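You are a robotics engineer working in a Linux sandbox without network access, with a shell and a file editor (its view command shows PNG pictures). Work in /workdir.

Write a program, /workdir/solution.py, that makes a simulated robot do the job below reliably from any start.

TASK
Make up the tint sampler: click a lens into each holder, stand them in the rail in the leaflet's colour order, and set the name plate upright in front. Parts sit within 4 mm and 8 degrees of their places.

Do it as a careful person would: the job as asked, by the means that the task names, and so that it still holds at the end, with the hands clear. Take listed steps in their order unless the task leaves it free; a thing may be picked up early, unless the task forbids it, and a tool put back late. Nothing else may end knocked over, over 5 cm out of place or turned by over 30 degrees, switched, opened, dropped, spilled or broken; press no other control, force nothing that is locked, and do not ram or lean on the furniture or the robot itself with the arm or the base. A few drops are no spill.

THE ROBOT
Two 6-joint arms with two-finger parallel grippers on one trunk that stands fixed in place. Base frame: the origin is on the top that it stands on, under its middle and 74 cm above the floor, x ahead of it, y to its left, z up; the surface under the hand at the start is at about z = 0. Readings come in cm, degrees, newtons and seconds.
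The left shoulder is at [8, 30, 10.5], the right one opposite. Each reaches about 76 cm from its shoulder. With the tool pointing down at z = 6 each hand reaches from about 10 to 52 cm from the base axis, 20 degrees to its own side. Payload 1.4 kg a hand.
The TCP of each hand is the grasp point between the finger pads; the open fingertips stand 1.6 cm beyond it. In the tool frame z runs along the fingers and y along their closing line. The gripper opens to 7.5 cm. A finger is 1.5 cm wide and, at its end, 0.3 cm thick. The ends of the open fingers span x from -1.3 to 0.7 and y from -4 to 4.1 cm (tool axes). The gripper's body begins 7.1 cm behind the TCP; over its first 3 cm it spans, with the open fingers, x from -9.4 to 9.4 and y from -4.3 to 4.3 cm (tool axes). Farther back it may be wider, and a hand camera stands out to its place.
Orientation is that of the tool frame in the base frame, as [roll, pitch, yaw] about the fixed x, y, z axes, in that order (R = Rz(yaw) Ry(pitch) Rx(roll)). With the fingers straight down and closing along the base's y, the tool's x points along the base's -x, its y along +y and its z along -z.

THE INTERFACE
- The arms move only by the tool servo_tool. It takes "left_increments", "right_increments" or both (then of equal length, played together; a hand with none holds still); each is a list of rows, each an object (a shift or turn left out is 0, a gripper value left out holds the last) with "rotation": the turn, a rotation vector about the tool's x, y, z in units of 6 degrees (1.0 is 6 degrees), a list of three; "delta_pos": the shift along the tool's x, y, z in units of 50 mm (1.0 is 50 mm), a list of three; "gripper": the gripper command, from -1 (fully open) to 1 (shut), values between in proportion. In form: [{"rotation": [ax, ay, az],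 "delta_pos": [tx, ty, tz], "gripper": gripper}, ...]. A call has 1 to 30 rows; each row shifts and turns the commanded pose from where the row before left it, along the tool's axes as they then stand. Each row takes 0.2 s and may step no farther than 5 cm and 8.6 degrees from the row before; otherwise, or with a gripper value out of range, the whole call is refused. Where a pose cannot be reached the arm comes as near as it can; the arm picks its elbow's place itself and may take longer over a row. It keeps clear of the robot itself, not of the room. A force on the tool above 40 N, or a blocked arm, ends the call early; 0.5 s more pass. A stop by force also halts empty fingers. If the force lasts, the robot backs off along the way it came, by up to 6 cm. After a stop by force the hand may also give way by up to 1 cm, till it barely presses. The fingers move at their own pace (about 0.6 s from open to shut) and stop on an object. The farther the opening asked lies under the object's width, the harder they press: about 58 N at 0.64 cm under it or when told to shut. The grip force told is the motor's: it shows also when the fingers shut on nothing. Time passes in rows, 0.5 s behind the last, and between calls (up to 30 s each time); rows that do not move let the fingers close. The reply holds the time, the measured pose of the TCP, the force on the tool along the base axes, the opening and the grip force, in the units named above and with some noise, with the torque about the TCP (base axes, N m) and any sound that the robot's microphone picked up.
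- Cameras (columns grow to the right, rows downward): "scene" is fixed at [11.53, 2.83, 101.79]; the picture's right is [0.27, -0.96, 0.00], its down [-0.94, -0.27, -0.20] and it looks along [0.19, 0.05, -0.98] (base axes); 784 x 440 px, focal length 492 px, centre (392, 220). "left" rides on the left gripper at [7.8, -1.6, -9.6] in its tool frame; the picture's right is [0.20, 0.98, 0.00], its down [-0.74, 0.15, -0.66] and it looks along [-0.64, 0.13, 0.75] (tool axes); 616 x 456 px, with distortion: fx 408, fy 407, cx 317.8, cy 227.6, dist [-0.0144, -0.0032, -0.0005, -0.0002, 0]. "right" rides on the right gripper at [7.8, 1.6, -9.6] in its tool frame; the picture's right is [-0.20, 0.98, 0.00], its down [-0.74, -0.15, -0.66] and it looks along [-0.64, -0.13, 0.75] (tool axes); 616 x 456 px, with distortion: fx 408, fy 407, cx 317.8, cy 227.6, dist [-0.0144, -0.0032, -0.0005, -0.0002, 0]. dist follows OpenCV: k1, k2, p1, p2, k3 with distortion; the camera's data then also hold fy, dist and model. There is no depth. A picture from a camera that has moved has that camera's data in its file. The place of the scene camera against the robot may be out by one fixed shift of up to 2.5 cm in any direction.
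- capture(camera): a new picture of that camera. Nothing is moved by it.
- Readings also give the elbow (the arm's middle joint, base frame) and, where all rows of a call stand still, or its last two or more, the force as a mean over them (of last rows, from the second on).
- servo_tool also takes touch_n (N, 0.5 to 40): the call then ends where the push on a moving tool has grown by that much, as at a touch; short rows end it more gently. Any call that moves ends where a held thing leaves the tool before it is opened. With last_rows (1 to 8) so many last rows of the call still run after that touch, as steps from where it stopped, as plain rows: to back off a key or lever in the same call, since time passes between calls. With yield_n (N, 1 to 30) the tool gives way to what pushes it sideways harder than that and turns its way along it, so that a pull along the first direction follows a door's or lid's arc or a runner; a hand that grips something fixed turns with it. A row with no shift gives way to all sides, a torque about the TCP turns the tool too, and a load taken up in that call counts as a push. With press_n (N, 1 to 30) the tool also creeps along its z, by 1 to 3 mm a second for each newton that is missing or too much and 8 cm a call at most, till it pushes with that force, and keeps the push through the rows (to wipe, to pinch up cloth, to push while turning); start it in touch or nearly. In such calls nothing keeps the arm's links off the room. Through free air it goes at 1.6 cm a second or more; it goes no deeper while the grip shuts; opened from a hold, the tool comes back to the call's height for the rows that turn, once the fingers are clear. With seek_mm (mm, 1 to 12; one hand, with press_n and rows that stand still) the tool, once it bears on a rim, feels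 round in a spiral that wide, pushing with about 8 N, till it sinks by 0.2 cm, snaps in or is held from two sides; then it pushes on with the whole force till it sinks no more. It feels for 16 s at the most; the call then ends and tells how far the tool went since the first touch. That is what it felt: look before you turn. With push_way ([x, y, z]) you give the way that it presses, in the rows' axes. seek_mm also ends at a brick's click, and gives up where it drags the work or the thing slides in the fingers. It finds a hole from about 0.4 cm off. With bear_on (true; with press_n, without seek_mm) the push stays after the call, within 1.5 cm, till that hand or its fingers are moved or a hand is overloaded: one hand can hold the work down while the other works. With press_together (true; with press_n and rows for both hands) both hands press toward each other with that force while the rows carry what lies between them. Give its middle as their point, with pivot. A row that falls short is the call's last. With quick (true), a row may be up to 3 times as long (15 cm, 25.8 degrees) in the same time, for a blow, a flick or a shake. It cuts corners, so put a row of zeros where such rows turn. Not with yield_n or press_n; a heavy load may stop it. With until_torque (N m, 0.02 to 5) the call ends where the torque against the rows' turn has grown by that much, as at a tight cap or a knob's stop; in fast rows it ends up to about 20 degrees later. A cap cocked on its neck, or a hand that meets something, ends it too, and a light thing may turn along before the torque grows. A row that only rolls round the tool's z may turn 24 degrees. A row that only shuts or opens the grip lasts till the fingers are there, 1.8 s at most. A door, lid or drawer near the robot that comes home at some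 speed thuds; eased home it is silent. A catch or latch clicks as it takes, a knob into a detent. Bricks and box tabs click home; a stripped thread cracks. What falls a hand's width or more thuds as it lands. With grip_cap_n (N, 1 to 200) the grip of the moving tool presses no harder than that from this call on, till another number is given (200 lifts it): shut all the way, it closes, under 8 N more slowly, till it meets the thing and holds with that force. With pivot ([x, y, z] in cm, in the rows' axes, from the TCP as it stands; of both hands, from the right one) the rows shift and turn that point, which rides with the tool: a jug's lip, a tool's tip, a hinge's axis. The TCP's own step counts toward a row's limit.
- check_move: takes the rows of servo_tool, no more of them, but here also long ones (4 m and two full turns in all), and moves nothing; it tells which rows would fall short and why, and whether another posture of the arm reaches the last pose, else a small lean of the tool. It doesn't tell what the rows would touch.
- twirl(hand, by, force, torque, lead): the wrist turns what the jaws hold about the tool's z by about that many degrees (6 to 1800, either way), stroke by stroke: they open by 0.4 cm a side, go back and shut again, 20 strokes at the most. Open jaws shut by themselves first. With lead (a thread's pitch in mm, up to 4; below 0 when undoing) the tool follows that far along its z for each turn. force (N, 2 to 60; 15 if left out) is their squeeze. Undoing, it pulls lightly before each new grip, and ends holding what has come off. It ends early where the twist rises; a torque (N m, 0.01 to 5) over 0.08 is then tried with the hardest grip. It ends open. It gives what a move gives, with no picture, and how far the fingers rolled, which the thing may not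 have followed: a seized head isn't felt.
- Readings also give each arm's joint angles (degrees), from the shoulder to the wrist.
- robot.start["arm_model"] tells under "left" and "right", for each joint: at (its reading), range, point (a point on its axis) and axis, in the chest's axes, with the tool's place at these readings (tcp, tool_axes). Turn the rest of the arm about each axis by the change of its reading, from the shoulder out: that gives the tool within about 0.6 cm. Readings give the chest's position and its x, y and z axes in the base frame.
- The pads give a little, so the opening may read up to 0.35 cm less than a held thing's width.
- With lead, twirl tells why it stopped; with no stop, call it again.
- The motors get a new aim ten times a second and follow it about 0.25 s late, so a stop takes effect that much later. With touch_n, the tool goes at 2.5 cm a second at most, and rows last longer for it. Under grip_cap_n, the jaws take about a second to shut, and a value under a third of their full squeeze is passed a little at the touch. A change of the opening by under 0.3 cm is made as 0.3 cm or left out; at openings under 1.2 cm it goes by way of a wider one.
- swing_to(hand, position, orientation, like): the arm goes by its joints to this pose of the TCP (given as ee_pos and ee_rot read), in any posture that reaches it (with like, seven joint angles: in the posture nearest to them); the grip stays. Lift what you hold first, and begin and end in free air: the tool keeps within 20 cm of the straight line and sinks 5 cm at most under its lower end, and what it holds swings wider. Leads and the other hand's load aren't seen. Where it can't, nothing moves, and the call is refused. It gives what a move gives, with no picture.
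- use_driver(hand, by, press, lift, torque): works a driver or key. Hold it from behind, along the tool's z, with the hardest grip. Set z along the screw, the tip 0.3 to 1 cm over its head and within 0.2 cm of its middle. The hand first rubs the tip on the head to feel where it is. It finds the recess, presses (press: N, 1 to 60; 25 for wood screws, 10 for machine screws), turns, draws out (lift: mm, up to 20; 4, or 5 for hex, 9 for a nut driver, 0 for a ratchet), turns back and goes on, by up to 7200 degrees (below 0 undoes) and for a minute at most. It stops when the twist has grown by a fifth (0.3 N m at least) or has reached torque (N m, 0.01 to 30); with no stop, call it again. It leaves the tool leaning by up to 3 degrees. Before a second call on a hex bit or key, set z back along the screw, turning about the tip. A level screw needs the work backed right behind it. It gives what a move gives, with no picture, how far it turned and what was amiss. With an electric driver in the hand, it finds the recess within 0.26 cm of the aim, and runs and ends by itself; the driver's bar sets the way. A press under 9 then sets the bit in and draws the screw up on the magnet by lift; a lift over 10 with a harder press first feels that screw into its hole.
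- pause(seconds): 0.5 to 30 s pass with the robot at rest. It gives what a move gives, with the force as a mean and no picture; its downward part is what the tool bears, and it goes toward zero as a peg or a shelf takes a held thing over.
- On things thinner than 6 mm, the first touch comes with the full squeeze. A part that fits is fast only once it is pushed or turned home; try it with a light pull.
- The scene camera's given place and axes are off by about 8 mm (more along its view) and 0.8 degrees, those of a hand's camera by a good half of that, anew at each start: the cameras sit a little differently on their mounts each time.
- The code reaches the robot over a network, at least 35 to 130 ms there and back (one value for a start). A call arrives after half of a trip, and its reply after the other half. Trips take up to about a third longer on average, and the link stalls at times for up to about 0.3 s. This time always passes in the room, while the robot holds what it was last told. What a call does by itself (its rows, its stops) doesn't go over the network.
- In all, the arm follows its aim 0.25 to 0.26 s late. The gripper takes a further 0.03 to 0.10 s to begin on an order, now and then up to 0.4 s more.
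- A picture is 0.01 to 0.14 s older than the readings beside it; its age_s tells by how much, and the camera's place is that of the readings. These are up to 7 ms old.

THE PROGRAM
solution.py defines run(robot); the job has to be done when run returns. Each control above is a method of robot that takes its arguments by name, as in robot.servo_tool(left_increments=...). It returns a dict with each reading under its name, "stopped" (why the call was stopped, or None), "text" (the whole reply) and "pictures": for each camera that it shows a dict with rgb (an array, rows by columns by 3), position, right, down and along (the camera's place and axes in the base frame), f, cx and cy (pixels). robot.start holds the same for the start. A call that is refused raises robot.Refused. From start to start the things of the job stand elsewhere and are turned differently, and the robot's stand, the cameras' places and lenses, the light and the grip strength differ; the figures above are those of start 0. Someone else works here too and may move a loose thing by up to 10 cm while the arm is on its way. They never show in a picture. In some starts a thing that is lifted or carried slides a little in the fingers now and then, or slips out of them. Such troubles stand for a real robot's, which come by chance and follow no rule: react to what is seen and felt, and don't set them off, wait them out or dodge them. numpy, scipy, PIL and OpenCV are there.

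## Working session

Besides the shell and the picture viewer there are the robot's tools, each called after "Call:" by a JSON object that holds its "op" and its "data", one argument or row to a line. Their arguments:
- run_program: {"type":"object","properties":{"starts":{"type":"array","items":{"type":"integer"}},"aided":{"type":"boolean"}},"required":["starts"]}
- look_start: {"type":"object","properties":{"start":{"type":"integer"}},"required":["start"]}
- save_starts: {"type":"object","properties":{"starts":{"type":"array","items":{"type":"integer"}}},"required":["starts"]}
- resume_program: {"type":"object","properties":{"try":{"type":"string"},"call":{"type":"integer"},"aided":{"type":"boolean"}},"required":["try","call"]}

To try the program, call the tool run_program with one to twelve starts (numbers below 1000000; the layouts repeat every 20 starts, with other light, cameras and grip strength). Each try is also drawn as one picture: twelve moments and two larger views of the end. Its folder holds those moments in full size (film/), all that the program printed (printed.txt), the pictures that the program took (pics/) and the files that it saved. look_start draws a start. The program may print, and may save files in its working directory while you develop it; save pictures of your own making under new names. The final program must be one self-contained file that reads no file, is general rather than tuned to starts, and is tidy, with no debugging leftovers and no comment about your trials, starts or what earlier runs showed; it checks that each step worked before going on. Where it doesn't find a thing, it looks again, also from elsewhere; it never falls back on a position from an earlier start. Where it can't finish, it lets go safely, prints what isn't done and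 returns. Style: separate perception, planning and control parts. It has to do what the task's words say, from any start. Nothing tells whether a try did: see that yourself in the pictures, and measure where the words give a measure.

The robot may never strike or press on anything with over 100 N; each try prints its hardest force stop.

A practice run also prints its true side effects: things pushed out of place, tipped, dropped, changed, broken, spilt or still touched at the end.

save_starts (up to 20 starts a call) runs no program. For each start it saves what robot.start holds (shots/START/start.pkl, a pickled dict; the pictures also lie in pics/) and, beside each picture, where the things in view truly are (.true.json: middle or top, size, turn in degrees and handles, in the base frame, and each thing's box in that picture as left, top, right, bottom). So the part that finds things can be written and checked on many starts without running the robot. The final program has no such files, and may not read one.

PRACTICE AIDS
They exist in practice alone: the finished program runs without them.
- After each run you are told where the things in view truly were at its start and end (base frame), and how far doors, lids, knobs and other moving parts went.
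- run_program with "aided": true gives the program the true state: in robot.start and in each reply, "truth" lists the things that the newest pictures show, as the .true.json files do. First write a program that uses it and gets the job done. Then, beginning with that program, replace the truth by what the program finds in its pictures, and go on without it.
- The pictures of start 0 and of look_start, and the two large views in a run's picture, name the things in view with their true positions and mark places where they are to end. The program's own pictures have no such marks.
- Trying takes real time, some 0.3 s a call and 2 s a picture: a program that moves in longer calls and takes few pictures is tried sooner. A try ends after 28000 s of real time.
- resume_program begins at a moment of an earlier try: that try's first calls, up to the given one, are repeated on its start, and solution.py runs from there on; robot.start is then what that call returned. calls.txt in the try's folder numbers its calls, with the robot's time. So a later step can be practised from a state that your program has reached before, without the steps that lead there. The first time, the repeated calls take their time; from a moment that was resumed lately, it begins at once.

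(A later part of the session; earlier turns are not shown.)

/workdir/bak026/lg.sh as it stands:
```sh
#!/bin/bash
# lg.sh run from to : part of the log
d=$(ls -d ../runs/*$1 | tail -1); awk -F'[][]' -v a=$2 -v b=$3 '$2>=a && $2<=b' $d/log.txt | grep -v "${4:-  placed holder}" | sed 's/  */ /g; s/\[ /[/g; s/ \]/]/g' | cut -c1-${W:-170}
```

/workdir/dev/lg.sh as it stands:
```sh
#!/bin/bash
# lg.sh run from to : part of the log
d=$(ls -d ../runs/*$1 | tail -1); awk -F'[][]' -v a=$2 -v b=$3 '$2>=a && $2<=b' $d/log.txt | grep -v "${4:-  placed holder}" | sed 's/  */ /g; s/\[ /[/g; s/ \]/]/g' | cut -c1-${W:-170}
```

```bash
cd /workdir/dev; grep -c DROP ../runs/032_start26[456]/log.txt; W=190 ./lg.sh 032_start264 60 175 "look\|placed\|view" | grep -E "DROP|PRINT|fallen|closed|press|rescue|candidate|step" | head -50
```

```text
../runs/032_start264/log.txt:7
../runs/032_start265/log.txt:7
../runs/032_start266/log.txt:7
[62] DROP lens2@[-4.84 27.01 2.3]/-1 at [-12.52 17.07 4.47]/-28 path 0 off 0.6 2.420213626850296 tint [0.01 0.77 0.44]
[64] PRINT Trouble: dropped on purpose.
[75] fallen True 3 lens2@[-12.28 17.12 1.77]/-27 [6.29 7.65 -0.]
[87] press 4 force [2.46 -0.98 9.06] off [-0.02 0.01 0.02] 
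[89] closed 3.96 [0.02 -0. 1.39] [0. 9.48 0.]
[92] PRINT Trouble: the lens has slid in the fingers.
[96] PRINT Trouble: the lens has slid in the fingers.
[113] press 15 force [1.43 -0.21 15.96] off [0.06 -0.1 -0.09] 
[114] press 20 force [1.13 -0.42 21.99] off [0.05 -0.11 -0.13] 
[115] press 26 force [1. 0.64 27.77] off [-0.12 -0.02 -0.28] 
[116] PRINT Trouble: the lens has not clicked.
[124] fallen True 3 lens2@[-12.42 9.47 1.9]/-42 [0. 0. 0.]
[132] press 4 force [-0.52 0.23 4.5] off [-0.14 0.29 -0.26] 
[135] PRINT Trouble: the fingers have missed the lens.
[144] fallen True 3 lens2@[-11.55 8.87 1.81]/-42 [10.12 -10.93 0.]
[152] press 4 force [0.76 -0.12 4.35] off [-0.28 0.06 -0.25] 
[154] closed 3.9 [0.08 0. 1.14] [0. -5.03 0.]
[157] PRINT Trouble: the holder is not where it was.
```

```bash
cd /workdir/dev; cat p7_control.py p1_geom.py
```

```text
# ======================================================================================
# Control: moving an arm
# ======================================================================================

WIDEST_GAP = 7.5
PAD_GIVE = 0.05
ROWS_A_CALL = 30
FINE = (0.05, 0.05, 0.05, 0.7, 0.7, 0.7)
FAIR = (0.12, 0.12, 0.12, 1.2, 1.2, 1.2)
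ROUGH = (0.3, 0.3, 0.3, 2.5, 2.5, 2.5)
GRIPPING = (0.1, 0.1, 0.06, 1.0, 1.0, 1.2)
HELD_OFF = 0.5
JOINT_STIFFNESS = np.array([1.4, 1.4, 1.4, 0.175, 0.175, 0.175])  # N m a degree


class Trouble(Exception):
    """A step could not be done."""


def read_pose(reply, side):
    return pose(Rotation.from_euler('xyz', reply[side + '_ee_rot'], degrees=True).as_matrix(), reply[side + '_ee_pos'])


def rows_between(first, second, longest=4.8, widest=8.2):
    """Rows of the servo tool that lead from one commanded pose to another."""
    step = step_between(first, second)
    count = int(max(1, np.ceil(np.linalg.norm(step[:3]) / longest), np.ceil(np.linalg.norm(step[3:]) / widest)))
    return [{'delta_pos': (turn(step[3:] * i / count).T @ step[:3] / count / 5).tolist(),
             'rotation': (step[3:] / count / 6).tolist()} for i in range(count)]


class Friction:
    """How far each joint trails its command, and what kick frees it for a small step."""

    WIDTH = np.array([0.38, 0.5, 0.24, 0.5, 0.65, 0.56])
    WIDTH_BY_LOAD = np.array([0.0, 0.09, 0.16, 0.36, 0.0, 0.0])  # degrees a N m
    LATE_ROWS = np.array([0.0, 0.0, 0.0, 1.2, 1.2, 1.2])
    SCATTER = 0.1
    KICK_YIELD = np.array([0.3, 0.35, 0.55, 0.4, 0.3, 0.35])
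    LARGEST_KICK = 0.5

    def __init__(self, chain):
        self.chain = chain
        self.values = np.c_[np.zeros(6), self.WIDTH]
        self.covariance = np.tile(np.diag([0.2, 0.12]) ** 2, (6, 1, 1))
        self.breakaway = np.tile([0.2, 0.6, 0.4, 0.3, 0.55, 0.3], (2, 1)).T

    def lead(self, joints, way):
        widths = self.values[:, 1] + self.WIDTH_BY_LOAD * np.abs(self.chain.weight_torques(joints))
        return self.values[:, 0] + widths * way

    def kick(self, joints, change):
        """The lead that, kept up for one row, moves each joint by this much."""
        way = np.sign(change)
        return self.lead(joints, way) + way * self.breakaway[range(6), (way > 0).astype(int)] + change / self.KICK_YIELD

    def doubt(self, degrees):
        self.covariance += np.diag([degrees, degrees / 2]) ** 2

    def learn_lead(self, joints, way, aim):
        self.doubt(0.05)
        surprise = np.clip(aim - joints - self.lead(joints, way), -0.6, 0.6)
        for j in np.flatnonzero(way):
            slope = np.array([1.0, way[j]])
            spread = self.covariance[j] @ slope
            gain = spread / (slope @ spread + 0.18 ** 2)
            self.values[j] += gain * surprise[j]
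            self.covariance[j] -= np.outer(gain, spread)

    def learn_kick(self, asked, moved):
        for j in np.flatnonzero(asked):
            way = np.sign(asked[j])
            lacking = np.clip(way * (asked[j] - moved[j]) / self.KICK_YIELD[j], -0.6, 0.6)
            self.breakaway[j, int(way > 0)] += 0.45 * lacking
        self.breakaway = np.clip(self.breakaway, -0.3, 1.5)


class Arm:
    """One arm.  Its targets are true poses of the tool."""

    def __init__(self, robot, side):
        self.robot, self.side = robot, side
        self.outward = 1 if side == 'left' else -1
        self.chain = Chain(robot.start, side)
        self.command = read_pose(robot.start, side)
        self.true = TrueArm(self.chain, inverse(self.command) @ stated_camera_pose(robot.start['pictures'][side]))
        self.friction = Friction(self.chain)
        self.aim = self.chain.home
        self.load = None
        self.parked = True
        self.astray = False
        self.heard = ''
        self.note(robot.start)

    def note(self, reply):
        coarse = np.array(reply[self.side + '_joint angles'])[self.chain.moving]
        fine = solve_joints(self.chain.tool_and_slopes, read_pose(reply, self.side), coarse)
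        self.true.follow(coarse if fine is None else fine)
        self.gap = reply[self.side + '_finger_gap']
        self.force = np.array(reply.get(self.side + '_mean force', reply[self.side + '_force']))
        self.heard += str(reply.get('heard', ''))

    def tool(self):
        return self.true.tool()

    def send(self, aims, rest=0, gap=None):
        """Command joint angles, a row each, then rest for some rows."""
        rows = []
        for aim in aims:
            command = self.chain.forward(aim)[0]
            room = shoulder_room(self, command)
            command = shifted(command, unit(room) * max(0.0, LEAST_SHOULDER_ROOM - np.linalg.norm(room)))
            rows += rows_between(self.command, command)
            self.command, self.aim = command, aim
        rows += [{} for _ in range(rest)]
        if gap is not None:
            rows[0]['gripper'] = float(np.clip(1 - 2 * gap / WIDEST_GAP, -1, 1))
        for first in range(0, len(rows), ROWS_A_CALL):
            try:
                reply = self.robot.servo_tool(**{self.side + '_increments': rows[first:first + ROWS_A_CALL]})
            except self.robot.Refused as refusal:
                raise Trouble(f'a move of the {self.side} arm was refused: {refusal}') from refusal
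            self.note(reply)
            if reply['stopped'] or 'out of reach' in reply['text']:
                self.start_afresh(reply)
                raise Trouble(f"the {self.side} arm stopped: {reply['stopped'] or 'it fell short'}")

    def start_afresh(self, reply):
        """Make the measured pose the commanded one.  A stop does that by itself, falling short does not."""
        self.aim, self.command = self.true.joints, read_pose(reply, self.side)
        self.friction.doubt(0.7)
        if not reply['stopped']:
            position, orientation, joints = (reply[f'{self.side}_{name}'] for name in ('ee_pos', 'ee_rot', 'joint angles'))
            with contextlib.suppress(self.robot.Refused):
                self.note(self.robot.swing_to(hand=self.side, position=position, orientation=orientation, like=joints))

    def relax(self):
        """Give the command under which friction holds each joint best where it is."""
        self.send([self.true.joints + self.friction.lead(self.true.joints, 0)])

    def set_gap(self, gap):
        self.relax()
        self.send([], 3, gap)

    def follow(self, route, rest=2, gap=None, free=True):
        """Go through joint angles, a row each, leading every joint by its friction and its lateness."""
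        route = [self.true.joints] + list(route)
        ways = np.clip(np.diff(route, axis=0) / 0.03, -1, 1)
        aims = np.array([self.true.motor_angles(joints) + self.friction.lead(joints, way)
                         for joints, way in zip(route, np.r_[ways[:1], ways])])
        rows = np.arange(len(aims))
        aims = np.array([np.interp(rows + late, rows, aim) for aim, late in zip(aims.T, Friction.LATE_ROWS)]).T
        self.send(aims, rest, gap)
        if free and rest:
            moving = np.abs(route[-1] - route[max(0, len(route) - 5)]) > 0.8
            self.friction.learn_lead(self.true.joints, np.trunc(ways[-1]) * moving, self.aim)

    def joints_for(self, tool, guess):
        joints = solve_joints(self.true.tool_and_slopes, tool, guess)
        if joints is None or self.chain.margin(joints) < 1.0:
            raise Trouble(f'the {self.side} arm cannot reach {tool[:3, 3].round(1)}')
        return joints

    def slide(self, target, pace=0.5, gap=None, free=True):
        """Go straight to the target, by so many cm a row."""
        start, route = self.tool(), [self.true.joints]
        step = step_between(start, target)
        count = int(max(1, np.ceil(np.linalg.norm(step[:3]) / pace), np.ceil(np.linalg.norm(step[3:]) / pace / 2.5)))
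        for i in range(count):
            route.append(self.joints_for(nudged(start, step * (i + 1) / count), route[-1]))
        self.follow(route[1:], 2, gap, free)

    def settle(self, target, tolerance=FINE, tries=12):
        """Nudge single joints till the tool is within the tolerance, given along and about its axes.

        If it does not get there it may be touching something, so what was learned about friction is dropped.
        """
        tolerance, distances, friction = np.array(tolerance), [], copy.deepcopy(self.friction)
        for _ in range(tries):
            tool, slopes = self.true.tool_and_slopes(self.true.joints)
            error = step_between(tool, target) / tolerance
            if np.abs(error).max() <= 1:
                return
            distances.append(np.linalg.norm((target - tool)[:3, 3]))
            if len(distances) > 3 and min(distances[-4:]) > HELD_OFF:
                self.friction = friction
                self.friction.doubt(0.7)
                raise Trouble(f'something holds the {self.side} arm off its place')
            before = self.true.joints
            change = self.true.motor_angles(before + best_nudge(slopes / tolerance[:, None], error)) - before
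            kicked = np.abs(change) < Friction.LARGEST_KICK
            way = np.sign(change) * ~kicked
            last = before + change * ~kicked + self.friction.lead(before, way)
            self.send([np.where(kicked, before + self.friction.kick(before, change), last), last], int(way.any()))
            self.friction.learn_lead(self.true.joints, way, self.aim)
            self.friction.learn_kick(change * kicked, self.true.joints - before)
        self.friction = friction

    def press(self, target, point, force):
        """Aim at the target, and beyond it by what makes this point of the tool push with the force.

        Returns where the point has got to, with the arm's bending allowed for.
        """
        joints = self.joints_for(target, self.true.joints)
        tool, axes, points = self.chain.forward(joints)
        own_force = tool[:3, :3] @ target[:3, :3].T @ force
        torques = (axes * np.cross(carry(tool, point) - points, own_force)).sum(1) / 100
        yields = torques / JOINT_STIFFNESS
        aim = joints + yields + self.friction.lead(joints, np.clip(yields / 0.5, -1, 1))
        self.send([(self.aim + aim) / 2, aim], 2)
        return carry(self.true.tool_and_slopes(self.true.joints - TrueArm.GIVE * torques)[0], point)

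    def picture(self):
        return self.robot.capture(camera=self.side)['pictures'][self.side]

    def view(self):
        view = View(self.picture())
        block_fingers(view, self.true.mount, self.gap)
        return view

    def find_own_camera(self):
        """Measure the camera's place on the hand by the fingers.  False if they do not show clearly."""
        pictures = []
        for gap, squeeze in ((WIDEST_GAP, 0.0), (0.0, PAD_GIVE)):
            self.set_gap(gap)
            pictures.append((self.picture(), self.gap - squeeze))
        mount, support = fit_mount(pictures, self.true.mount)
        if support > 0.75:
            self.true.mount = mount
        return support > 0.75


def best_nudge(slopes, error):
    """The turn of some joints that should leave the least error, given that each one slips a little."""
    best = (np.inf, None)
    for chosen in itertools.product((False, True), repeat=6):
        if any(chosen):
            used = slopes[:, chosen]
            change = np.zeros(6)
            change[list(chosen)] = np.linalg.lstsq(used, error, rcond=None)[0]
            cost = np.sum((error - slopes @ change) ** 2) + Friction.SCATTER ** 2 * np.sum(used ** 2)
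            best = min(best, (cost, change), key=lambda option: option[0])
    return best[1]
"""Make up the tint sampler: lenses into holders, holders into the rail, name plate in front.

Lengths are in cm and angles in degrees unless a name says otherwise.  A pose is a 4x4 matrix.
The file has four parts: shapes of the things, perception, planning and control, and the job itself.
"""
import contextlib
import copy
import itertools
from collections import namedtuple

import cv2
import numpy as np
from scipy import ndimage
from scipy.optimize import least_squares, linear_sum_assignment
from scipy.spatial import ConvexHull
from scipy.spatial.transform import Rotation


# ======================================================================================
# Geometry
# ======================================================================================

X, Y, Z = np.eye(3)


def pose(rotation=None, place=(0.0, 0.0, 0.0)):
    result = np.eye(4)
    if rotation is not None:
        result[:3, :3] = rotation
    result[:3, 3] = place
    return result


def turn(vector):
    """Rotation matrix of a rotation vector in degrees."""
    return cv2.Rodrigues(np.radians(np.asarray(vector, float)))[0]


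def turn_of(rotation):
    return np.degrees(Rotation.from_matrix(rotation).as_rotvec())


def inverse(frame):
    return pose(frame[:3, :3].T, -frame[:3, :3].T @ frame[:3, 3])


def carry(frame, points):
    return np.asarray(points, float) @ frame[:3, :3].T + frame[:3, 3]


def shifted(frame, shift):
    return pose(frame[:3, :3], frame[:3, 3] + shift)


def nudged(frame, step):
    """The frame shifted by step[:3] and turned about its origin by step[3:], both in its own axes."""
    return frame @ pose(turn(step[3:]), step[:3])


def step_between(first, second):
    """The step that nudges the first frame into the second."""
    between = inverse(first) @ second
    return np.r_[between[:3, 3], turn_of(between[:3, :3])]


def flat_pose(x, y, z, yaw=0.0):
    return pose(turn(Z * yaw), (x, y, z))


def yaw_of(frame):
    return float(np.degrees(np.arctan2(frame[1, 0], frame[0, 0])))


def tilt_to(way):
    """The turn about a level axis that leads from straight up to this direction."""
    return unit(np.cross(Z, way)) * np.degrees(np.arccos(np.clip(way[2], -1, 1)))


def wrapped(angle, period=360.0):
    return (angle + period / 2) % period - period / 2


def unit(vectors):
    vectors = np.asarray(vectors, float)
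    return vectors / np.maximum(np.linalg.norm(vectors, axis=-1, keepdims=True), 1e-9)


def sample_line(start, end, spacing, margin=0.0):
    """Evenly spread points on a line and the line's direction at each."""
    start, end = np.asarray(start, float), np.asarray(end, float)
    length = np.linalg.norm(end - start)
    count = max(1, int(round((length - 2 * margin) / spacing)))
    along = margin + (np.arange(count) + 0.5) / count * (length - 2 * margin)
    way = (end - start) / length
    return start + along[:, None] * way, np.tile(way, (count, 1))
```

```bash
cd /workdir/dev; cat p2_shapes.py
```

```text
# ======================================================================================
# Shapes of the things
# ======================================================================================

BOARD_HALF = (14.5, 40.0)
BOARD_FACE_HALF = (14.32, 39.83)
BOARD_TOP = 0.9
PEDESTAL_TOP = 2.1
PEDESTAL_RADIUS = 1.3

LENS_RADIUS = 2.09
LENS_THICKNESS = 0.4
LENS_RIM = 0.29

RING_RADIUS = 2.64
RING_HOLE = 1.87
RING_MOUTH = 2.28
RING_LEDGE = 0.476
HOLDER_THICKNESS = 0.8
HANDLE_HALF_WIDTH = 0.696
HANDLE_END = 7.98
HANDLE_FOOT = 0.02
HANDLE_TOP = 0.745
TAPER = (0.205, 0.126, 0.06)
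RING_BEVEL = 0.092
FOOT_BEVEL = 0.052
# Radii, and the height of a ring without a lens at each.
RING_PROFILE = ((RING_HOLE, 2.02, 2.11, RING_MOUTH, RING_RADIUS - RING_BEVEL, RING_RADIUS),
                (RING_LEDGE, RING_LEDGE, 0.6, HOLDER_THICKNESS, HOLDER_THICKNESS, HOLDER_THICKNESS - RING_BEVEL))
GLANCING = 0.15

PLATE_HALF_LENGTH = 6.0
PLATE_HALF_THICKNESS = 0.15
PLATE_HEIGHT = 3.4
STRIPE = (3.05, 3.37)
STRIPE_HALF_LENGTH = 5.956
REST_HALF = (6.59, 0.8)
REST_HEIGHT = 0.99

# The stand's frame lies on the table under its middle, x away from the robot and y along the rail.
# All places are given in that frame as it is at the start.
SLOTS = 7
STAND_BEHIND_BOARD_MIDDLE = 7.5
BASE_HALF = (4.95, 20.97)
BASE_TOP = 2.5
BASE_BEVEL = 0.08
BASE_FOOT = 0.05
RAIL_HALF_LENGTH = 20.31
RAIL_FRONT = -1.9
SLOT_PITCH = 5.8
SLOT_HALF_WIDTH = 0.735
SLOT_CHAMFER = 0.38
SLOT_FLOOR = 2.08
FRONT_WALL_END = 3.28
BACK_WALL_END = 5.08
BACK_WALL_FACE = 2.79
BACK_WALL_REAR = 1.97
FRONT_WALL_FACE = 3.63
FRONT_WALL_OUTSIDE = 4.24
PLATE_SLOT_X = -4.0
PLATE_BOX_HALF = (0.71, 6.71)
PLATE_MOUTH_HALF = (0.35, 6.22)
PLATE_BOX_TOP = 3.49

# The slots lean back by 45 degrees: SLOT_UP runs up a slot, SLOT_OUT out of its back wall.
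SLOT_UP = unit([1.0, 0.0, 1.0])
SLOT_OUT = unit([-1.0, 0.0, 1.0])

# A finger's outline in the tool frame, y counted outward from half the opening.
FINGER_OUTLINE = np.array([[-4.21, 0.10, -3.0], [-0.65, -0.04, 1.24], [0.59, -0.02, 1.46],
                           [0.73, 0.21, 1.40], [0.81, 0.65, -1.42], [0.87, 1.46, -3.5]])
PAD_OUTLINE = np.array([[0.81, 0, -1.42], [0.73, 0, 1.4], [0.6, 0, 1.48], [-0.58, 0, 1.48], [-4.21, 0, -3.0]])
FINGER_ROOT = np.array([[0.9, 2.75, -6.2], [0.9, 2.85, -9.0], [0.9, 0.2, -9.0], [-6.0, 0.2, -5.0]])


class Solid:
    """A convex body that hides what lies behind it."""

    def __init__(self, corners):
        self.corners = np.asarray(corners, float)
        self.planes = np.unique(ConvexHull(corners).equations.round(6), axis=0)

    def distance(self, points):
        """How far the nearest of the points keeps off, at the least; negative inside."""
        return (points @ self.planes[:, :3].T + self.planes[:, 3]).max(1).min()

    def tops(self, frame, places):
        """How high the solid, set at this pose, reaches over each place; zero where it is not there."""
        planes = self.planes @ inverse(frame)
        at_table, is_roof = places[:, :2] @ planes[:, :2].T + planes[:, 3], planes[:, 2] > 0.01
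        top = (-at_table[:, is_roof] / planes[is_roof, 2]).min(1)
        return top * ((at_table + np.outer(top, planes[:, 2])).max(1) < 1e-3)

    def hides(self, eye, points, grown=-0.03):
        at_eye = self.planes[:, :3] @ eye + self.planes[:, 3] - grown
        at_point = points @ self.planes[:, :3].T + self.planes[:, 3] - grown
        with np.errstate(divide='ignore', invalid='ignore'):
            crossing = at_eye / (at_eye - at_point)
        enters = np.where((at_eye > 0) & (at_point < 0), crossing, 0.0).max(1)
        leaves = np.where((at_eye < 0) & (at_point > 0), crossing, 1.0).min(1)
        return (enters < leaves) & ~((at_eye > 0) & (at_point > 0)).any(1)


class OpenRing(Solid):
    """A level ring.  It hides as a disc does, but things can sink into it."""

    def tops(self, frame, places):
        radii = np.linalg.norm((places - frame[:3, 3])[:, :2], axis=1)
        return frame[2, 3] + np.interp(radii, *RING_PROFILE, left=0.0, right=0.0)


class Outlined(Solid):
    """A convex body that also knows its edges."""

    def __init__(self, corners, spacing):
        super().__init__(corners)
        corners, lines = self.corners, []
        touching = np.abs(corners @ self.planes[:, :3].T + self.planes[:, 3]) < 1e-4
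        for first, second in itertools.combinations(range(len(corners)), 2):
            faces = self.planes[touching[first] & touching[second]]
            if len(faces) == 2:
                points, ways = sample_line(corners[first], corners[second], spacing, 0.04)
                left_first = np.cross(faces[0, :3], faces[1, :3]) @ ways[0] > 0
                lines.append((points, ways, np.tile(faces if left_first else faces[::-1], (len(points), 1, 1))))
        self.points, self.ways, self.faces = joined(lines)

    def facing(self, eye):
        """How squarely the eye sees the two faces beside each edge point, as a cosine."""
        return (self.faces[..., :3] * unit(eye - self.points)[:, None]).sum(2)

    def outline(self, eye, glancing=0.0):
        """The edges against the background, with the body on their left.

        A glossy face that is seen at a glancing angle mirrors the background, and counts as such.
        """
        left, right = (self.facing(eye) > glancing).T
        return self.points[left != right], (self.ways * np.where(left, 1, -1)[:, None])[left != right]

    def creases(self, eye):
        """The edges between two faces that are both well in view."""
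        in_view = self.facing(eye).min(1) > 0.05
        return self.points[in_view], self.ways[in_view]


def box_corners(xs, ys, zs):
    return np.array(list(itertools.product(xs, ys, zs)), float)


def block_corners(half, height):
    return box_corners(*np.outer(half, (-1, 1)), (0.0, height))


def circle(radius, count):
    angle = (np.arange(count) + 0.5) * 2 * np.pi / count
    radial = np.c_[np.cos(angle), np.sin(angle), np.zeros(count)]
    return radius * radial, np.cross(Z, radial)


def polygon(corners, spacing, margin=0.0, closed=True):
    corners = [np.asarray(corner, float) for corner in corners]
    ends = zip(corners, corners[1:] + corners[:1]) if closed else zip(corners, corners[1:])
    return joined([sample_line(start, end, spacing, margin) for start, end in ends])


def rectangle(half, z, spacing, margin=0.0, x=0.0):
    signs = ((1, -1), (1, 1), (-1, 1), (-1, -1))
    return polygon([(x + i * half[0], j * half[1], z) for i, j in signs], spacing, margin)


def joined(parts):
    return tuple(np.concatenate(column) for column in zip(*parts))


def with_contrast(lines, contrast):
    """Contrast 1: darker on the left of the line's direction, seen from above; 0: not known."""
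    return lines[0], lines[1], np.full(len(lines[0]), float(contrast))


def unhidden(lines, eye, solid):
    seen = ~solid.hides(eye, lines[0], 0.08)
    return tuple(column[seen] for column in lines)


def wall_silhouette(lines, low, high, eye):
    """The outline of an upright wall: its foot where it faces the eye, else its top."""
    points, ways = lines
    facing = ((eye - points) * np.cross(ways, Z)).sum(1) > 0
    near, far = (low, high) if eye[2] > (low + high) / 2 else (high, low)
    return points + np.where(facing, near, far)[:, None] * Z, ways


def disc(radius, low, high, kind=Solid):
    points = circle(radius, 16)[0]
    return kind(np.r_[points + Z * low, points + Z * high])


def disc_face(radius):
    inner = [circle(share * radius, int(50 * share))[0] for share in (0.16, 0.32, 0.48, 0.64, 0.8)]
    return np.concatenate(inner + [circle(radius, 60)[0]])


def beside_line(xs, inner, outer, z):
    """Pairs of points to both sides of a stretch of the x axis."""
    return np.array([[(x, side * inner, z), (x, side * outer, z)] for x in xs for side in (1, -1)])


def around_circle(inner, outer, z):
    radial = circle(1.0, 16)[0]
    return np.stack([inner * radial, outer * radial], 1) + Z * z


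# A loose thing's shape has solids, edges, and probes: pairs of points, the first on a dark or tinted
# part of it and the second on the pale board beside it.  Its yaws are those to try when searching.
# One that can fall also has points all over its underside, and the point there on which it would balance.

class LensShape:
    """Origin in the middle of the lens."""

    probes = around_circle(1.7, 2.6, 0.0)
    yaws = (0,)
    balance = -Z * LENS_THICKNESS / 2
    underside = disc_face(LENS_RADIUS) + balance

    def __init__(self):
        self.rim = circle(LENS_RADIUS, 56)
        self.solids = [disc(LENS_RADIUS, -LENS_THICKNESS / 2, LENS_THICKNESS / 2)]

    def edges(self, eye):
        return with_contrast(wall_silhouette(self.rim, -LENS_RIM / 2, LENS_RIM / 2, eye), 1)


class HolderShape:
    """Origin under the middle of the ring, recess up, the handle along -x."""

    probes = np.r_[around_circle(2.3, 3.5, 0.4), beside_line(np.linspace(-7.4, -3.8, 6), 0.0, 1.5, 0.4)]
    yaws = range(0, 360, 6)
    balance = -X * 1.55
    underside = np.r_[disc_face(RING_RADIUS), box_corners(-np.linspace(RING_RADIUS, HANDLE_END, 16), (-0.6, 0.6), [0])]

    def __init__(self, filled):
        self.filled = filled
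        points, ways = circle(RING_RADIUS, 64)
        free = (points[:, 0] > 0) | (np.abs(points[:, 1]) > HANDLE_HALF_WIDTH + 0.15)
        self.outer = points[free], ways[free]
        points, ways = circle(RING_HOLE, 40)
        self.hole = points, -ways
        across, through = np.array([-1, 1]) * HANDLE_HALF_WIDTH, np.array([HANDLE_FOOT, HANDLE_TOP])
        tapered = np.array([1, -1])
        self.handle = Outlined(np.r_[box_corners((-RING_RADIUS, TAPER[0] - HANDLE_END), across, through),
                                     box_corners([-HANDLE_END], across + tapered * TAPER[1],
                                                 through + tapered * TAPER[2])], 0.2)
        self.solids = [self.handle, disc(RING_RADIUS, 0.0, HOLDER_THICKNESS, Solid if filled else OpenRing)]

    def edges(self, eye):
        points, ways = wall_silhouette(self.outer, FOOT_BEVEL, HOLDER_THICKNESS - RING_BEVEL, eye)
        seen = ~self.handle.hides(eye, points)
        parts = [(points[seen], ways[seen])]
        points, ways = self.handle.outline(eye, GLANCING)
        seen = (points[:, 0] < -RING_RADIUS - 0.3) & ~self.solids[1].hides(eye, points, 0.1)
        parts.append((points[seen], ways[seen]))
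        if not self.filled:
            points, ways = wall_silhouette(self.hole, 0.0, RING_LEDGE, eye)
            seen = np.ones(len(points), bool)
            for height, radius in ((HOLDER_THICKNESS, RING_MOUTH - 0.1), (RING_LEDGE, RING_HOLE + 0.01)):
                share = (height - points[:, 2]) / (eye[2] - points[:, 2])
                seen &= np.linalg.norm((points + share[:, None] * (eye - points))[:, :2], axis=1) < radius
            parts.append((points[seen], ways[seen]))
        return with_contrast(joined(parts), 1)


class PlateShape:
    """Origin under the middle of the plate, x along it.  Both faces bear lettering and a dark stripe.

    At first the plate stands in a wooden rest, which shows its place better than its own thin ends do.
    """

    probes = beside_line(np.linspace(-5.5, 5.5, 12), 0.3, 2.6, 1.7)
    yaws = range(-90, 90, 4)

    def __init__(self, in_rest):
        self.plate = Outlined(block_corners((PLATE_HALF_LENGTH, PLATE_HALF_THICKNESS), PLATE_HEIGHT), 0.1)
        self.rest = Outlined(block_corners(REST_HALF, REST_HEIGHT), 0.15) if in_rest else None
        self.solids = [self.plate] + [self.rest] * in_rest

    def edges(self, eye):
        points, ways = self.plate.creases(eye)
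        at_ends = np.abs(ways[:, 0]) < 0.5
        parts = [with_contrast(joined([self.plate.outline(eye), (points[at_ends], ways[at_ends])]), 0)]
        if self.rest:
            parts = [unhidden(parts[0], eye, self.rest), unhidden(with_contrast(self.rest.outline(eye), 1), eye, self.plate)]
        side = np.sign(eye[1])
        if abs(eye[1]) > 0.08 * np.linalg.norm(eye):
            corners = [(side * x, side * PLATE_HALF_THICKNESS, z) for x, z in (
                (STRIPE_HALF_LENGTH, STRIPE[0]), (-STRIPE_HALF_LENGTH, STRIPE[0]),
                (-STRIPE_HALF_LENGTH, STRIPE[1]), (STRIPE_HALF_LENGTH, STRIPE[1]))]
            parts.append(with_contrast(polygon(corners, 0.3), 1))
        return joined(parts)


class PropShape:
    """Something fixed that is only in the way: a lens's pedestal, or the block that the plate comes in."""

    def __init__(self, solid):
        self.solids = [solid]


def in_rail(up, out, y):
    return up * SLOT_UP + out * SLOT_OUT + y * Y


def slot_y(index):
    """Slots are counted from the left, as the robot faces the stand."""
    return ((SLOTS - 1) / 2 - index) * SLOT_PITCH


def slot_place(index):
    """The pose of a holder that is home in its slot."""
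    return pose(np.c_[SLOT_UP, Y, SLOT_OUT], in_rail(SLOT_FLOOR + HANDLE_END, BACK_WALL_FACE, slot_y(index)))


PLATE_PLACE = flat_pose(PLATE_SLOT_X, 0.0, BASE_TOP, 90.0)


class BoardShape:
    """The pale board that everything stands on."""

    solids = ()

    def __init__(self):
        points, ways = rectangle(BOARD_FACE_HALF, BOARD_TOP, 1.0, 0.5, -STAND_BEHIND_BOARD_MIDDLE)
        self.border = with_contrast((points, -ways), 1)

    def edges(self, eye):
        return self.border


class StandShape:
    """The base, the rail with its slots, and the slot for the plate."""

    def __init__(self):
        end = RAIL_HALF_LENGTH
        shoulder = np.array([RAIL_FRONT, 0, FRONT_WALL_OUTSIDE / SLOT_OUT[2] + RAIL_FRONT])
        front = [np.array([RAIL_FRONT, 0, BASE_TOP]), shoulder, in_rail(FRONT_WALL_END, FRONT_WALL_OUTSIDE, 0),
                 in_rail(FRONT_WALL_END, FRONT_WALL_FACE + 0.2, 0)]
        back = [in_rail(BACK_WALL_END, BACK_WALL_FACE, 0), in_rail(BACK_WALL_END, BACK_WALL_REAR, 0)]
        back.append(np.array([back[1][0], 0, BASE_TOP]))
        feet = [np.array([x, 0, BASE_TOP]) for x in (front[3][0], -1.3)]
        self.solids = [Solid(box_corners((-BASE_HALF[0], BASE_HALF[0]), (-BASE_HALF[1], BASE_HALF[1]),
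                                         (BOARD_TOP, BASE_TOP))),
                       Solid(box_corners(PLATE_SLOT_X + np.array([-1, 1]) * PLATE_BOX_HALF[0],
                                         (-PLATE_BOX_HALF[1], PLATE_BOX_HALF[1]), (BASE_TOP, PLATE_BOX_TOP))),
                       Solid([p + s * end * Y for p in front + feet[:1] for s in (-1, 1)]),
                       Solid([p + s * end * Y for p in back + feet[1:] for s in (-1, 1)])]
        lines = [sample_line(p - end * Y, p + end * Y, 0.8, 0.3) for p in front[:3] + back[:2]]
        for side in (-1, 1):
            lines.append(polygon([p + side * end * Y for p in front[:3]], 0.3, 0.15, closed=False))
            lines.append(polygon([p + side * end * Y for p in back], 0.3, 0.15, closed=False))
        borders = [end] + [slot_y(i) + s * SLOT_HALF_WIDTH for i in range(SLOTS) for s in (1, -1)] + [-end]
        for left, right in zip(borders[::2], borders[1::2]):
            side = [(SLOT_FLOOR, left), (BACK_WALL_END - SLOT_CHAMFER, left), (BACK_WALL_END, left - SLOT_CHAMFER),
                    (BACK_WALL_END, right + SLOT_CHAMFER), (BACK_WALL_END - SLOT_CHAMFER, right), (SLOT_FLOOR, right)]
            self.solids.append(Solid([in_rail(up, out, y) for up, y in side
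                                      for out in (BACK_WALL_FACE, FRONT_WALL_FACE)]))
            face = [in_rail(up, FRONT_WALL_FACE, y) for up, y in side]
            lines += [polygon(face[:3], 0.25, 0.08, closed=False), sample_line(face[2], face[3], 0.7, 0.2),
                      polygon(face[3:], 0.25, 0.08, closed=False)]
        lines += [rectangle(PLATE_BOX_HALF, PLATE_BOX_TOP, 0.4, 0.15, PLATE_SLOT_X),
                  rectangle(PLATE_MOUTH_HALF, PLATE_BOX_TOP, 0.4, 0.1, PLATE_SLOT_X)]
        self.fixed_lines = with_contrast(joined(lines), 0)
        self.base = rectangle(BASE_HALF, 0.0, 0.6, 0.3)

    def edges(self, eye):
        base = with_contrast(wall_silhouette(self.base, BOARD_TOP + BASE_FOOT, BASE_TOP - BASE_BEVEL, eye), 1)
        points, ways, contrast = joined([self.fixed_lines, base])
        seen = ~np.any([solid.hides(eye, points, -0.12 if i == 0 else -0.03) for i, solid in enumerate(self.solids)], axis=0)
        return points[seen], ways[seen], contrast[seen]


class FingersShape:
    """Both fingers at one opening, in the tool frame."""

    def __init__(self, gap):
        self.gap = gap
        self.solids = []

    def corners(self, side, outline=FINGER_OUTLINE):
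        return (outline + Y * self.gap / 2) * [1, side, 1]

    def edges(self, eye):
        parts = []
        for side in (1, -1):
            corners = self.corners(side)
            inner_face_seen = self.gap > 1.0 and side * eye[1] < self.gap / 2 - 0.7
            for i in range(0 if inner_face_seen else 2, len(corners) - 1):
                points, ways = sample_line(corners[i], corners[i + 1], 0.12 if i == 2 else 0.25, 0.06)
                parts.append((points, -side * ways))
        return with_contrast(joined(parts), 1)


def hand_points(gap):
    """Points on the fingers and on the underside of the gripper's body, in the tool frame."""
    outer_edge = [(-0.65, 0.25, 1.24), (-4.2, 1.3, -3.0)]
    finger = np.r_[polygon(np.r_[FINGER_ROOT[3:], FINGER_OUTLINE, FINGER_ROOT[:1]], 0.6, closed=False)[0],
                   polygon(outer_edge, 0.6, closed=False)[0], FINGER_OUTLINE[1:4], PAD_OUTLINE[3:4], outer_edge[:1]] + Y * gap / 2
    body = box_corners(np.linspace(-9.4, 9.4, 11), np.linspace(-4.3, 4.3, 5), [-7.1])
    return np.r_[finger, finger * [1, -1, 1], body]
```

```bash
cd /workdir/dev; cat p3_view.py p5_leaflet.py
```

```text
# ======================================================================================
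# Perception: fitting shapes to pictures
# ======================================================================================

EDGE_NOISE_PX = 1.0
EDGE_SPACING_PX = 4.0
LEAST_EDGE_STRENGTH = 3.0
GLARE_WEIGHT = 0.35  # of an edge whose contrast is the wrong way round
MOUNT_SPREAD = np.array([0.8, 0.8, 1.4, 0.6, 0.6, 0.6])


def stated_camera_pose(picture):
    axes = np.array([picture['right'], picture['down'], picture['along']]).T
    return pose(Rotation.from_matrix(axes).as_matrix(), picture['position'])


class View:
    """One picture of a hand camera."""

    def __init__(self, picture):
        self.rgb = np.asarray(picture['rgb'])
        self.height, self.width = self.rgb.shape[:2]
        self.focal = np.array([picture['f'], picture.get('fy', picture['f'])], float)
        self.centre = np.array([picture['cx'], picture['cy']], float)
        self.distortion = np.array(picture.get('dist', np.zeros(5)), float)
        self.smooth = cv2.GaussianBlur(self.rgb.astype(np.float32), (0, 0), 0.6)
        self.paleness = np.log(self.smooth.min(2) + 15.0)
        self.blocked = np.zeros((self.height, self.width), np.uint8)

    def project(self, points):
        """Pixels of points given in the camera's frame; far outside the picture for points beside it."""
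        depth = points[..., 2]
        x, y = (points[..., i] / np.maximum(depth, 1e-3) for i in (0, 1))
        square = np.minimum(x * x + y * y, 2.0)
        k1, k2, p1, p2, k3 = self.distortion
        scale = 1 + square * (k1 + square * (k2 + square * k3))
        xc, yc = np.clip(x, -1.5, 1.5), np.clip(y, -1.5, 1.5)
        bent = np.stack([x * scale + 2 * p1 * xc * yc + p2 * (square + 2 * xc * xc),
                         y * scale + 2 * p2 * xc * yc + p1 * (square + 2 * yc * yc)], -1)
        return np.where(depth[..., None] > 0.5, np.clip(bent, -20, 20), -20.0) * self.focal + self.centre

    def shows(self, pixels, margin=3):
        column, row = np.round(pixels[..., 0]).astype(int), np.round(pixels[..., 1]).astype(int)
        inside = (column >= margin) & (row >= margin) & (column < self.width - margin) & (row < self.height - margin)
        return inside & (self.blocked[np.where(inside, row, 0), np.where(inside, column, 0)] == 0)

    def block(self, points, margin=4):
        """Hide the convex hull of points in the camera's frame."""
        hull = cv2.convexHull(np.round(self.project(points)).astype(np.int32))
        cv2.fillConvexPoly(self.blocked, hull, 1)
        cv2.polylines(self.blocked, [hull], True, 1, 2 * margin)

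    @staticmethod
    def sample(image, pixels):
        grid = np.asarray(pixels, np.float32).reshape(len(pixels), -1, 2)
        values = cv2.remap(image, grid[..., 0], grid[..., 1], cv2.INTER_LINEAR, borderMode=cv2.BORDER_REPLICATE)
        return values.reshape(np.shape(pixels)[:-1] + image.shape[2:])

    def pixels_and_normals(self, points, ways):
        pixels = self.project(points)
        along = unit(self.project(points + 0.01 * ways) - pixels)
        return pixels, np.c_[-along[:, 1], along[:, 0]]

    def find_edges(self, pixels, normals, contrast, reach):
        """How far along each normal the likeliest edge lies, and its strength."""
        steps = np.arange(-reach - 1, reach + 1.01, 0.5)
        line = pixels[:, None] + steps[None, :, None] * normals[:, None]
        sideways = np.c_[normals[:, 1], -normals[:, 0]][:, None]
        profile = np.mean([self.sample(self.smooth, line + side * sideways) for side in (-1.2, 0, 1.2)], axis=0)
        slope = np.sqrt(((profile[:, 2:] - profile[:, :-2]) ** 2).mean(2))
        palest = profile.min(2)
        slope[(palest[:, 2:] - palest[:, :-2]) * contrast[:, None] < 0] *= GLARE_WEIGHT
        middle = slope[:, 1:-1]
        is_peak = (middle >= slope[:, 2:]) & (middle >= slope[:, :-2])
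        nearness = np.exp(-0.5 * (steps[2:-2] / (0.7 * reach)) ** 2)
        merit = is_peak * np.minimum(middle, 16 + 0.2 * middle) * nearness
        best, each = merit.argmax(1), np.arange(len(pixels))
        before, peak, after = slope[each, best], slope[each, best + 1], slope[each, best + 2]
        offset = steps[best + 2] + 0.25 * (before - after) / np.minimum(before - 2 * peak + after, -1e-6)
        found = merit.max(1) > 0
        return np.where(found, offset, 0.0), np.where(found, peak, 0.0)


class Body:
    """A shape at a pose.  Its slack tells how far it may be off along and about its own axes."""

    def __init__(self, shape, frame, slack=(0, 0, 0, 0, 0, 0)):
        self.shape = shape
        self.frame = frame
        self.slack = np.array(slack, float)
        self.seen = 0
        self.support = 0.0


def visible_edges(view, camera, body, bodies):
    """The edge points of a body, in its own frame, that the camera should see."""
    to_body = inverse(body.frame) @ camera
    points, ways, contrast = body.shape.edges(to_body[:3, 3])
    pixels = view.project(carry(inverse(to_body), points))
    travelled = np.cumsum(np.minimum(np.linalg.norm(np.diff(pixels, axis=0, prepend=-99), axis=1), EDGE_SPACING_PX))
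    seen = view.shows(pixels) & (np.diff(travelled // EDGE_SPACING_PX, prepend=-1) > 0)
    points, ways, contrast = points[seen], ways[seen], contrast[seen]
    seen = np.ones(len(points), bool)
    for other in bodies:
        if other is not body and len(points):
            to_other = inverse(other.frame)
            eye, there = carry(to_other, camera[:3, 3]), carry(to_other @ body.frame, points)
            for solid in other.shape.solids:
                seen &= ~solid.hides(eye, there, 0.08)
    return points[seen], ways[seen], contrast[seen]


def outline_merits(view, points, ways, contrast, moved, blur):
    """How well an outline, given in the camera's frame, lies on the picture in each of its moved places."""
    paleness = cv2.GaussianBlur(view.paleness, (0, 0), 0.7 * blur)
    across = 1.2 * blur * view.pixels_and_normals(points, ways)[1]
    pixels = view.project(moved)
    rise = view.sample(paleness, pixels + across) - view.sample(paleness, pixels - across)
    return (np.clip(np.where(contrast != 0, rise, np.abs(rise) / 2), -0.2, 0.45) * view.shows(pixels)).sum(1)


def coarse_shift(view, camera, bodies, reach, hiders=(), rolls=(0.0,)):
    """The turn of the camera, up to reach pixels, that lays the bodies' outlines best on the picture."""
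    lines = []
    for body in bodies:
        points, ways, contrast = visible_edges(view, camera, body, list(bodies) + list(hiders))
        to_camera = inverse(camera) @ body.frame
        lines.append((carry(to_camera, points), ways @ to_camera[:3, :3].T, contrast))
    points, ways, contrast = joined(lines)
    if len(points) < 8:
        return np.zeros(6)
    step = max(1.5, reach / 14)
    grid = np.arange(-reach, reach + 0.1, step) / view.focal[0]
    turns = np.array(list(itertools.product(grid, grid, np.radians(rolls))))
    moved = np.einsum('pi,kij->kpj', points, Rotation.from_rotvec(turns).as_matrix())
    merit = outline_merits(view, points, ways, contrast, moved, step)
    merit *= 1 - 0.15 * (turns[:, :2] ** 2).sum(1) / grid[-1] ** 2
    return np.r_[0, 0, 0, np.degrees(turns[merit.argmax()])]


def coarse_nudge(view, camera, body, reach, hiders=()):
    """The nudge of a body, up to reach along and about its axes, that lays its outline best on the picture."""
    points, ways, contrast = visible_edges(view, camera, body, hiders)
    if len(points) < 8 or not any(reach):
        return np.zeros(6)
    steps = np.array(list(itertools.product(*[np.linspace(-r, r, 13 if r else 1) for r in reach])))
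    to_camera = inverse(camera) @ body.frame
    rotations = Rotation.from_rotvec(steps[:, 3:], degrees=True).as_matrix()
    moved = carry(to_camera, np.einsum('kij,pj->kpi', rotations, points) + steps[:, None, :3])
    merit = outline_merits(view, carry(to_camera, points), ways @ to_camera[:3, :3].T, contrast, moved, 2.0)
    return steps[merit.argmax()]


def fit_bodies(view, camera, certainty, bodies, reaches=(8, 5, 3, 2), hiders=(), start=None):
    """Move the camera and the bodies that have slack until the bodies' edges lie on the picture's.

    certainty is the information matrix of the camera's pose, or None for a camera that is known.
    Returns the camera's pose and the information that the picture gave about it.
    """
    loose = [np.flatnonzero(body.slack) for body in bodies]
    columns = np.cumsum([6] + [len(axes) for axes in loose])
    prior = np.diag(np.concatenate([np.zeros(6)] + [b.slack[axes] ** -2.0 for b, axes in zip(bodies, loose)]))
    prior[:6, :6] = 1e9 * np.eye(6) if certainty is None else certainty
    expected_camera, expected = camera, [body.frame for body in bodies]
    camera = camera if start is None else start
    gained = np.zeros_like(prior)
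    for reach in reaches:
        matches = [match_edges(view, camera, body, list(bodies) + list(hiders), reach) for body in bodies]
        for _ in range(4):
            gained, pull = np.zeros_like(prior), np.zeros(len(prior))
            for i, (body, (points, targets, normals)) in enumerate(zip(bodies, matches)):
                misfit, by_camera, by_body = edge_misfit(view, camera, body, points, targets, normals)
                weight = 1 / (1 + (misfit / (0.3 * reach)) ** 2) ** 2 / EDGE_NOISE_PX ** 2
                where = np.r_[0:6, columns[i]:columns[i + 1]]
                slope = np.c_[by_camera, by_body[:, loose[i]]]
                gained[np.ix_(where, where)] += slope.T @ (weight[:, None] * slope)
                pull[where] += slope.T @ (weight * misfit)
                body.support = np.sum(np.abs(misfit) < 1.0) / max(body.seen, 1)
            drift = np.concatenate([step_between(expected_camera, camera)] + [
                step_between(frame, body.frame)[axes] for frame, body, axes in zip(expected, bodies, loose)])
            change = -np.linalg.solve(gained + prior, pull + prior @ drift)
            camera = nudged(camera, change[:6])
            for i, body in enumerate(bodies):
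                step = np.zeros(6)
                step[loose[i]] = change[columns[i]:columns[i + 1]]
                body.frame = nudged(body.frame, step)
    rest = (gained + prior)[6:, 6:]
    return camera, gained[:6, :6] - gained[:6, 6:] @ np.linalg.solve(rest, gained[6:, :6])


def fitted_anew(view, camera, body, slack, search, hiders=()):
    """A copy of a body that is fitted after a coarse search, up to so far along and about its axes."""
    hiders = [hider for hider in hiders if hider is not body]
    trial = Body(body.shape, nudged(body.frame, coarse_nudge(view, camera, body, search, hiders)), slack)
    for reaches in ((8, 5, 3), (2,)):
        fit_bodies(view, camera, None, [trial], reaches, hiders)
    return trial


def match_edges(view, camera, body, bodies, reach):
    points, ways, contrast = visible_edges(view, camera, body, bodies)
    body.seen = len(points)
    if not len(points):
        return points, np.zeros((0, 2)), np.zeros((0, 2))
    to_camera = inverse(camera) @ body.frame
    pixels, normals = view.pixels_and_normals(carry(to_camera, points), ways @ to_camera[:3, :3].T)
    offset, strength = view.find_edges(pixels, normals, contrast, reach)
    targets = pixels + offset[:, None] * normals
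    found = (strength > LEAST_EDGE_STRENGTH) & view.shows(targets)
    return points[found], targets[found], normals[found]


def edge_misfit(view, camera, body, points, targets, normals):
    """Distances in pixels from the edges found, and their slopes by a nudge of the camera and of the body."""
    to_camera = inverse(camera) @ body.frame
    seen = carry(to_camera, points)
    misfit = ((view.project(seen) - targets) * normals).sum(1)
    scaled = normals * view.focal / seen[:, 2:]
    slope = np.c_[scaled, -(scaled * seen[:, :2]).sum(1) / seen[:, 2]]
    own_slope = slope @ to_camera[:3, :3]
    by_camera = -np.c_[slope, np.radians(np.cross(seen, slope))]
    return misfit, by_camera, np.c_[own_slope, np.radians(np.cross(points, own_slope))]


def block_fingers(view, mount, gap):
    fingers, to_camera = FingersShape(gap), inverse(mount)
    for side in (1, -1):
        view.block(carry(to_camera, fingers.corners(side)[:5]))
        upper = np.r_[FINGER_OUTLINE[[0, 4, 5]], [[0.6, 0.0, -1.42]], FINGER_ROOT]
        view.block(carry(to_camera, fingers.corners(side, upper)))
    view.block(carry(to_camera, box_corners((-3.0, 1.5), (-4.3, 4.3), (-8.0, -7.0))))


def fit_mount(pictures, stated):
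    """The camera's true pose on the tool, from pictures of the fingers at known openings, and how well it fits."""
    views = [View(dict(picture, rgb=np.dstack([np.max(picture['rgb'], 2)] * 3))) for picture, _ in pictures]
    fingers = [Body(FingersShape(gap), np.eye(4)) for _, gap in pictures]
    across = np.linspace(-1.8, 1.8, 23)
    shifts = np.array(list(itertools.product(across, across, np.linspace(-2.5, 2.5, 11))))
    merit = np.zeros(len(shifts))
    for view, body in zip(views, fingers):
        points, ways, contrast = (column[::3] for column in visible_edges(view, stated, body, []))
        points = carry(inverse(stated), points)
        merit += outline_merits(view, points, ways @ stated[:3, :3], contrast, points - shifts[:, None], 4.0)

    def misfits(step):
        edges = [edge_misfit(view, nudged(stated, step), body, *match)[0]
                 for view, body, match in zip(views, fingers, matches)]
        return np.concatenate(edges + [step / MOUNT_SPREAD])

    step = np.r_[shifts[merit.argmax()], 0, 0, 0]
    for reach in (9, 6, 4, 3, 2, 2):
        matches = [match_edges(view, nudged(stated, step), body, [], reach) for view, body in zip(views, fingers)]
        step = least_squares(misfits, step, loss='cauchy', f_scale=0.3 * reach).x
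    return nudged(stated, step), np.sum(np.abs(misfits(step)[:-6]) < 1) / sum(body.seen for body in fingers)


# ======================================================================================
# Perception: reading the leaflet
# ======================================================================================

PAGE_CELL = 0.12
PAGE_FOOT = np.array([19.0, 0.0, 0.0])
PAGE_UP = unit([0.35, 0.0, 1.0])

# Where a drawn holder that stands in the rail has bare paper and where ink: down and right of the
# middle of its lens, in units of the holders' spacing.
PAPER_PROBES = np.array([(-0.72, 0.0), (-0.6, -0.5), (-0.5, 0.5), (0.5, -0.56), (0.62, 0.44)])
INK_PROBES = np.array([(0.0, 0.0), (-0.25, 0.0), (0.25, 0.0), (0.0, -0.25), (0.0, 0.25), (1.2, -0.1)])


def moved_copies(chart, offsets):
    """For each offset, the chart's values that far down and right of every cell."""
    rim = np.abs(offsets).max()
    padded = np.pad(chart, rim, constant_values=np.nan)
    return np.array([padded[i:i + chart.shape[0], j:j + chart.shape[1]] for i, j in offsets + rim])


def drawn_row(paleness):
    """The cells of the lenses, from left to right, in the drawing of the finished rail, and their spacing."""
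    best = (0.15, None, None)
    for spacing in np.geomspace(1.25, 2.7, 20) / PAGE_CELL:
        paper, ink = (moved_copies(paleness, np.round(spacing * probes).astype(int))
                      for probes in (PAPER_PROBES, INK_PROBES))
        likeness = np.nan_to_num(np.sort(paper, axis=0)[1] - ink.max(0)) * np.isfinite(paper).all(0)
        nearby = cv2.dilate(likeness, np.ones((3, 3)))
        for slope in np.arange(-0.1, 0.31, 0.04):
            offsets = np.round(np.outer(np.arange(SLOTS) - SLOTS // 2, (slope, 1)) * spacing).astype(int)
            row = moved_copies(nearby, offsets)
            merit = np.nan_to_num(np.minimum(2 * row.min(0), row.mean(0)))
            middle = np.unravel_index(merit.argmax(), merit.shape)
            best = max(best, (merit[middle], offsets + middle, spacing), key=lambda option: option[0])
    return best[1:]


def leaflet_tints(sighting):
    """The tints of the finished sampler in the leaflet, from left to right; None if the picture does not show them."""
    down, right = np.meshgrid(np.arange(-22.0, 4.0, PAGE_CELL), np.arange(-28.0, 28.0, PAGE_CELL), indexing='ij')
    page = np.log(sighting.read(sighting.view.smooth, PAGE_FOOT - down[..., None] * PAGE_UP - right[..., None] * Y) + 5)
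    cells, spacing = drawn_row(cv2.GaussianBlur(page.min(2), (3, 3), 0))
    if cells is None:
        return None
    paper = np.nanmedian([page[i - int(0.85 * spacing), j] for i, j in cells], axis=0)
    return np.array([paper - np.nanmedian(page[i - 2:i + 3, j - 2:j + 3], axis=(0, 1)) for i, j in cells])


def slots_by_colour(tints, printed):
    """The slot that each tint has among the printed ones, or None if that is in doubt."""
    unlike = tint_distance(np.array(tints)[:, None], printed[None])
    lenses, slots = linear_sum_assignment(unlike)
    matched = unlike[:, slots]
    swaps = matched + matched.T - matched.diagonal()[:, None] - matched.diagonal()[None]
    return slots if swaps[~np.eye(len(slots), dtype=bool)].min() > 0.2 and matched.diagonal().max() < 0.58 else None
```

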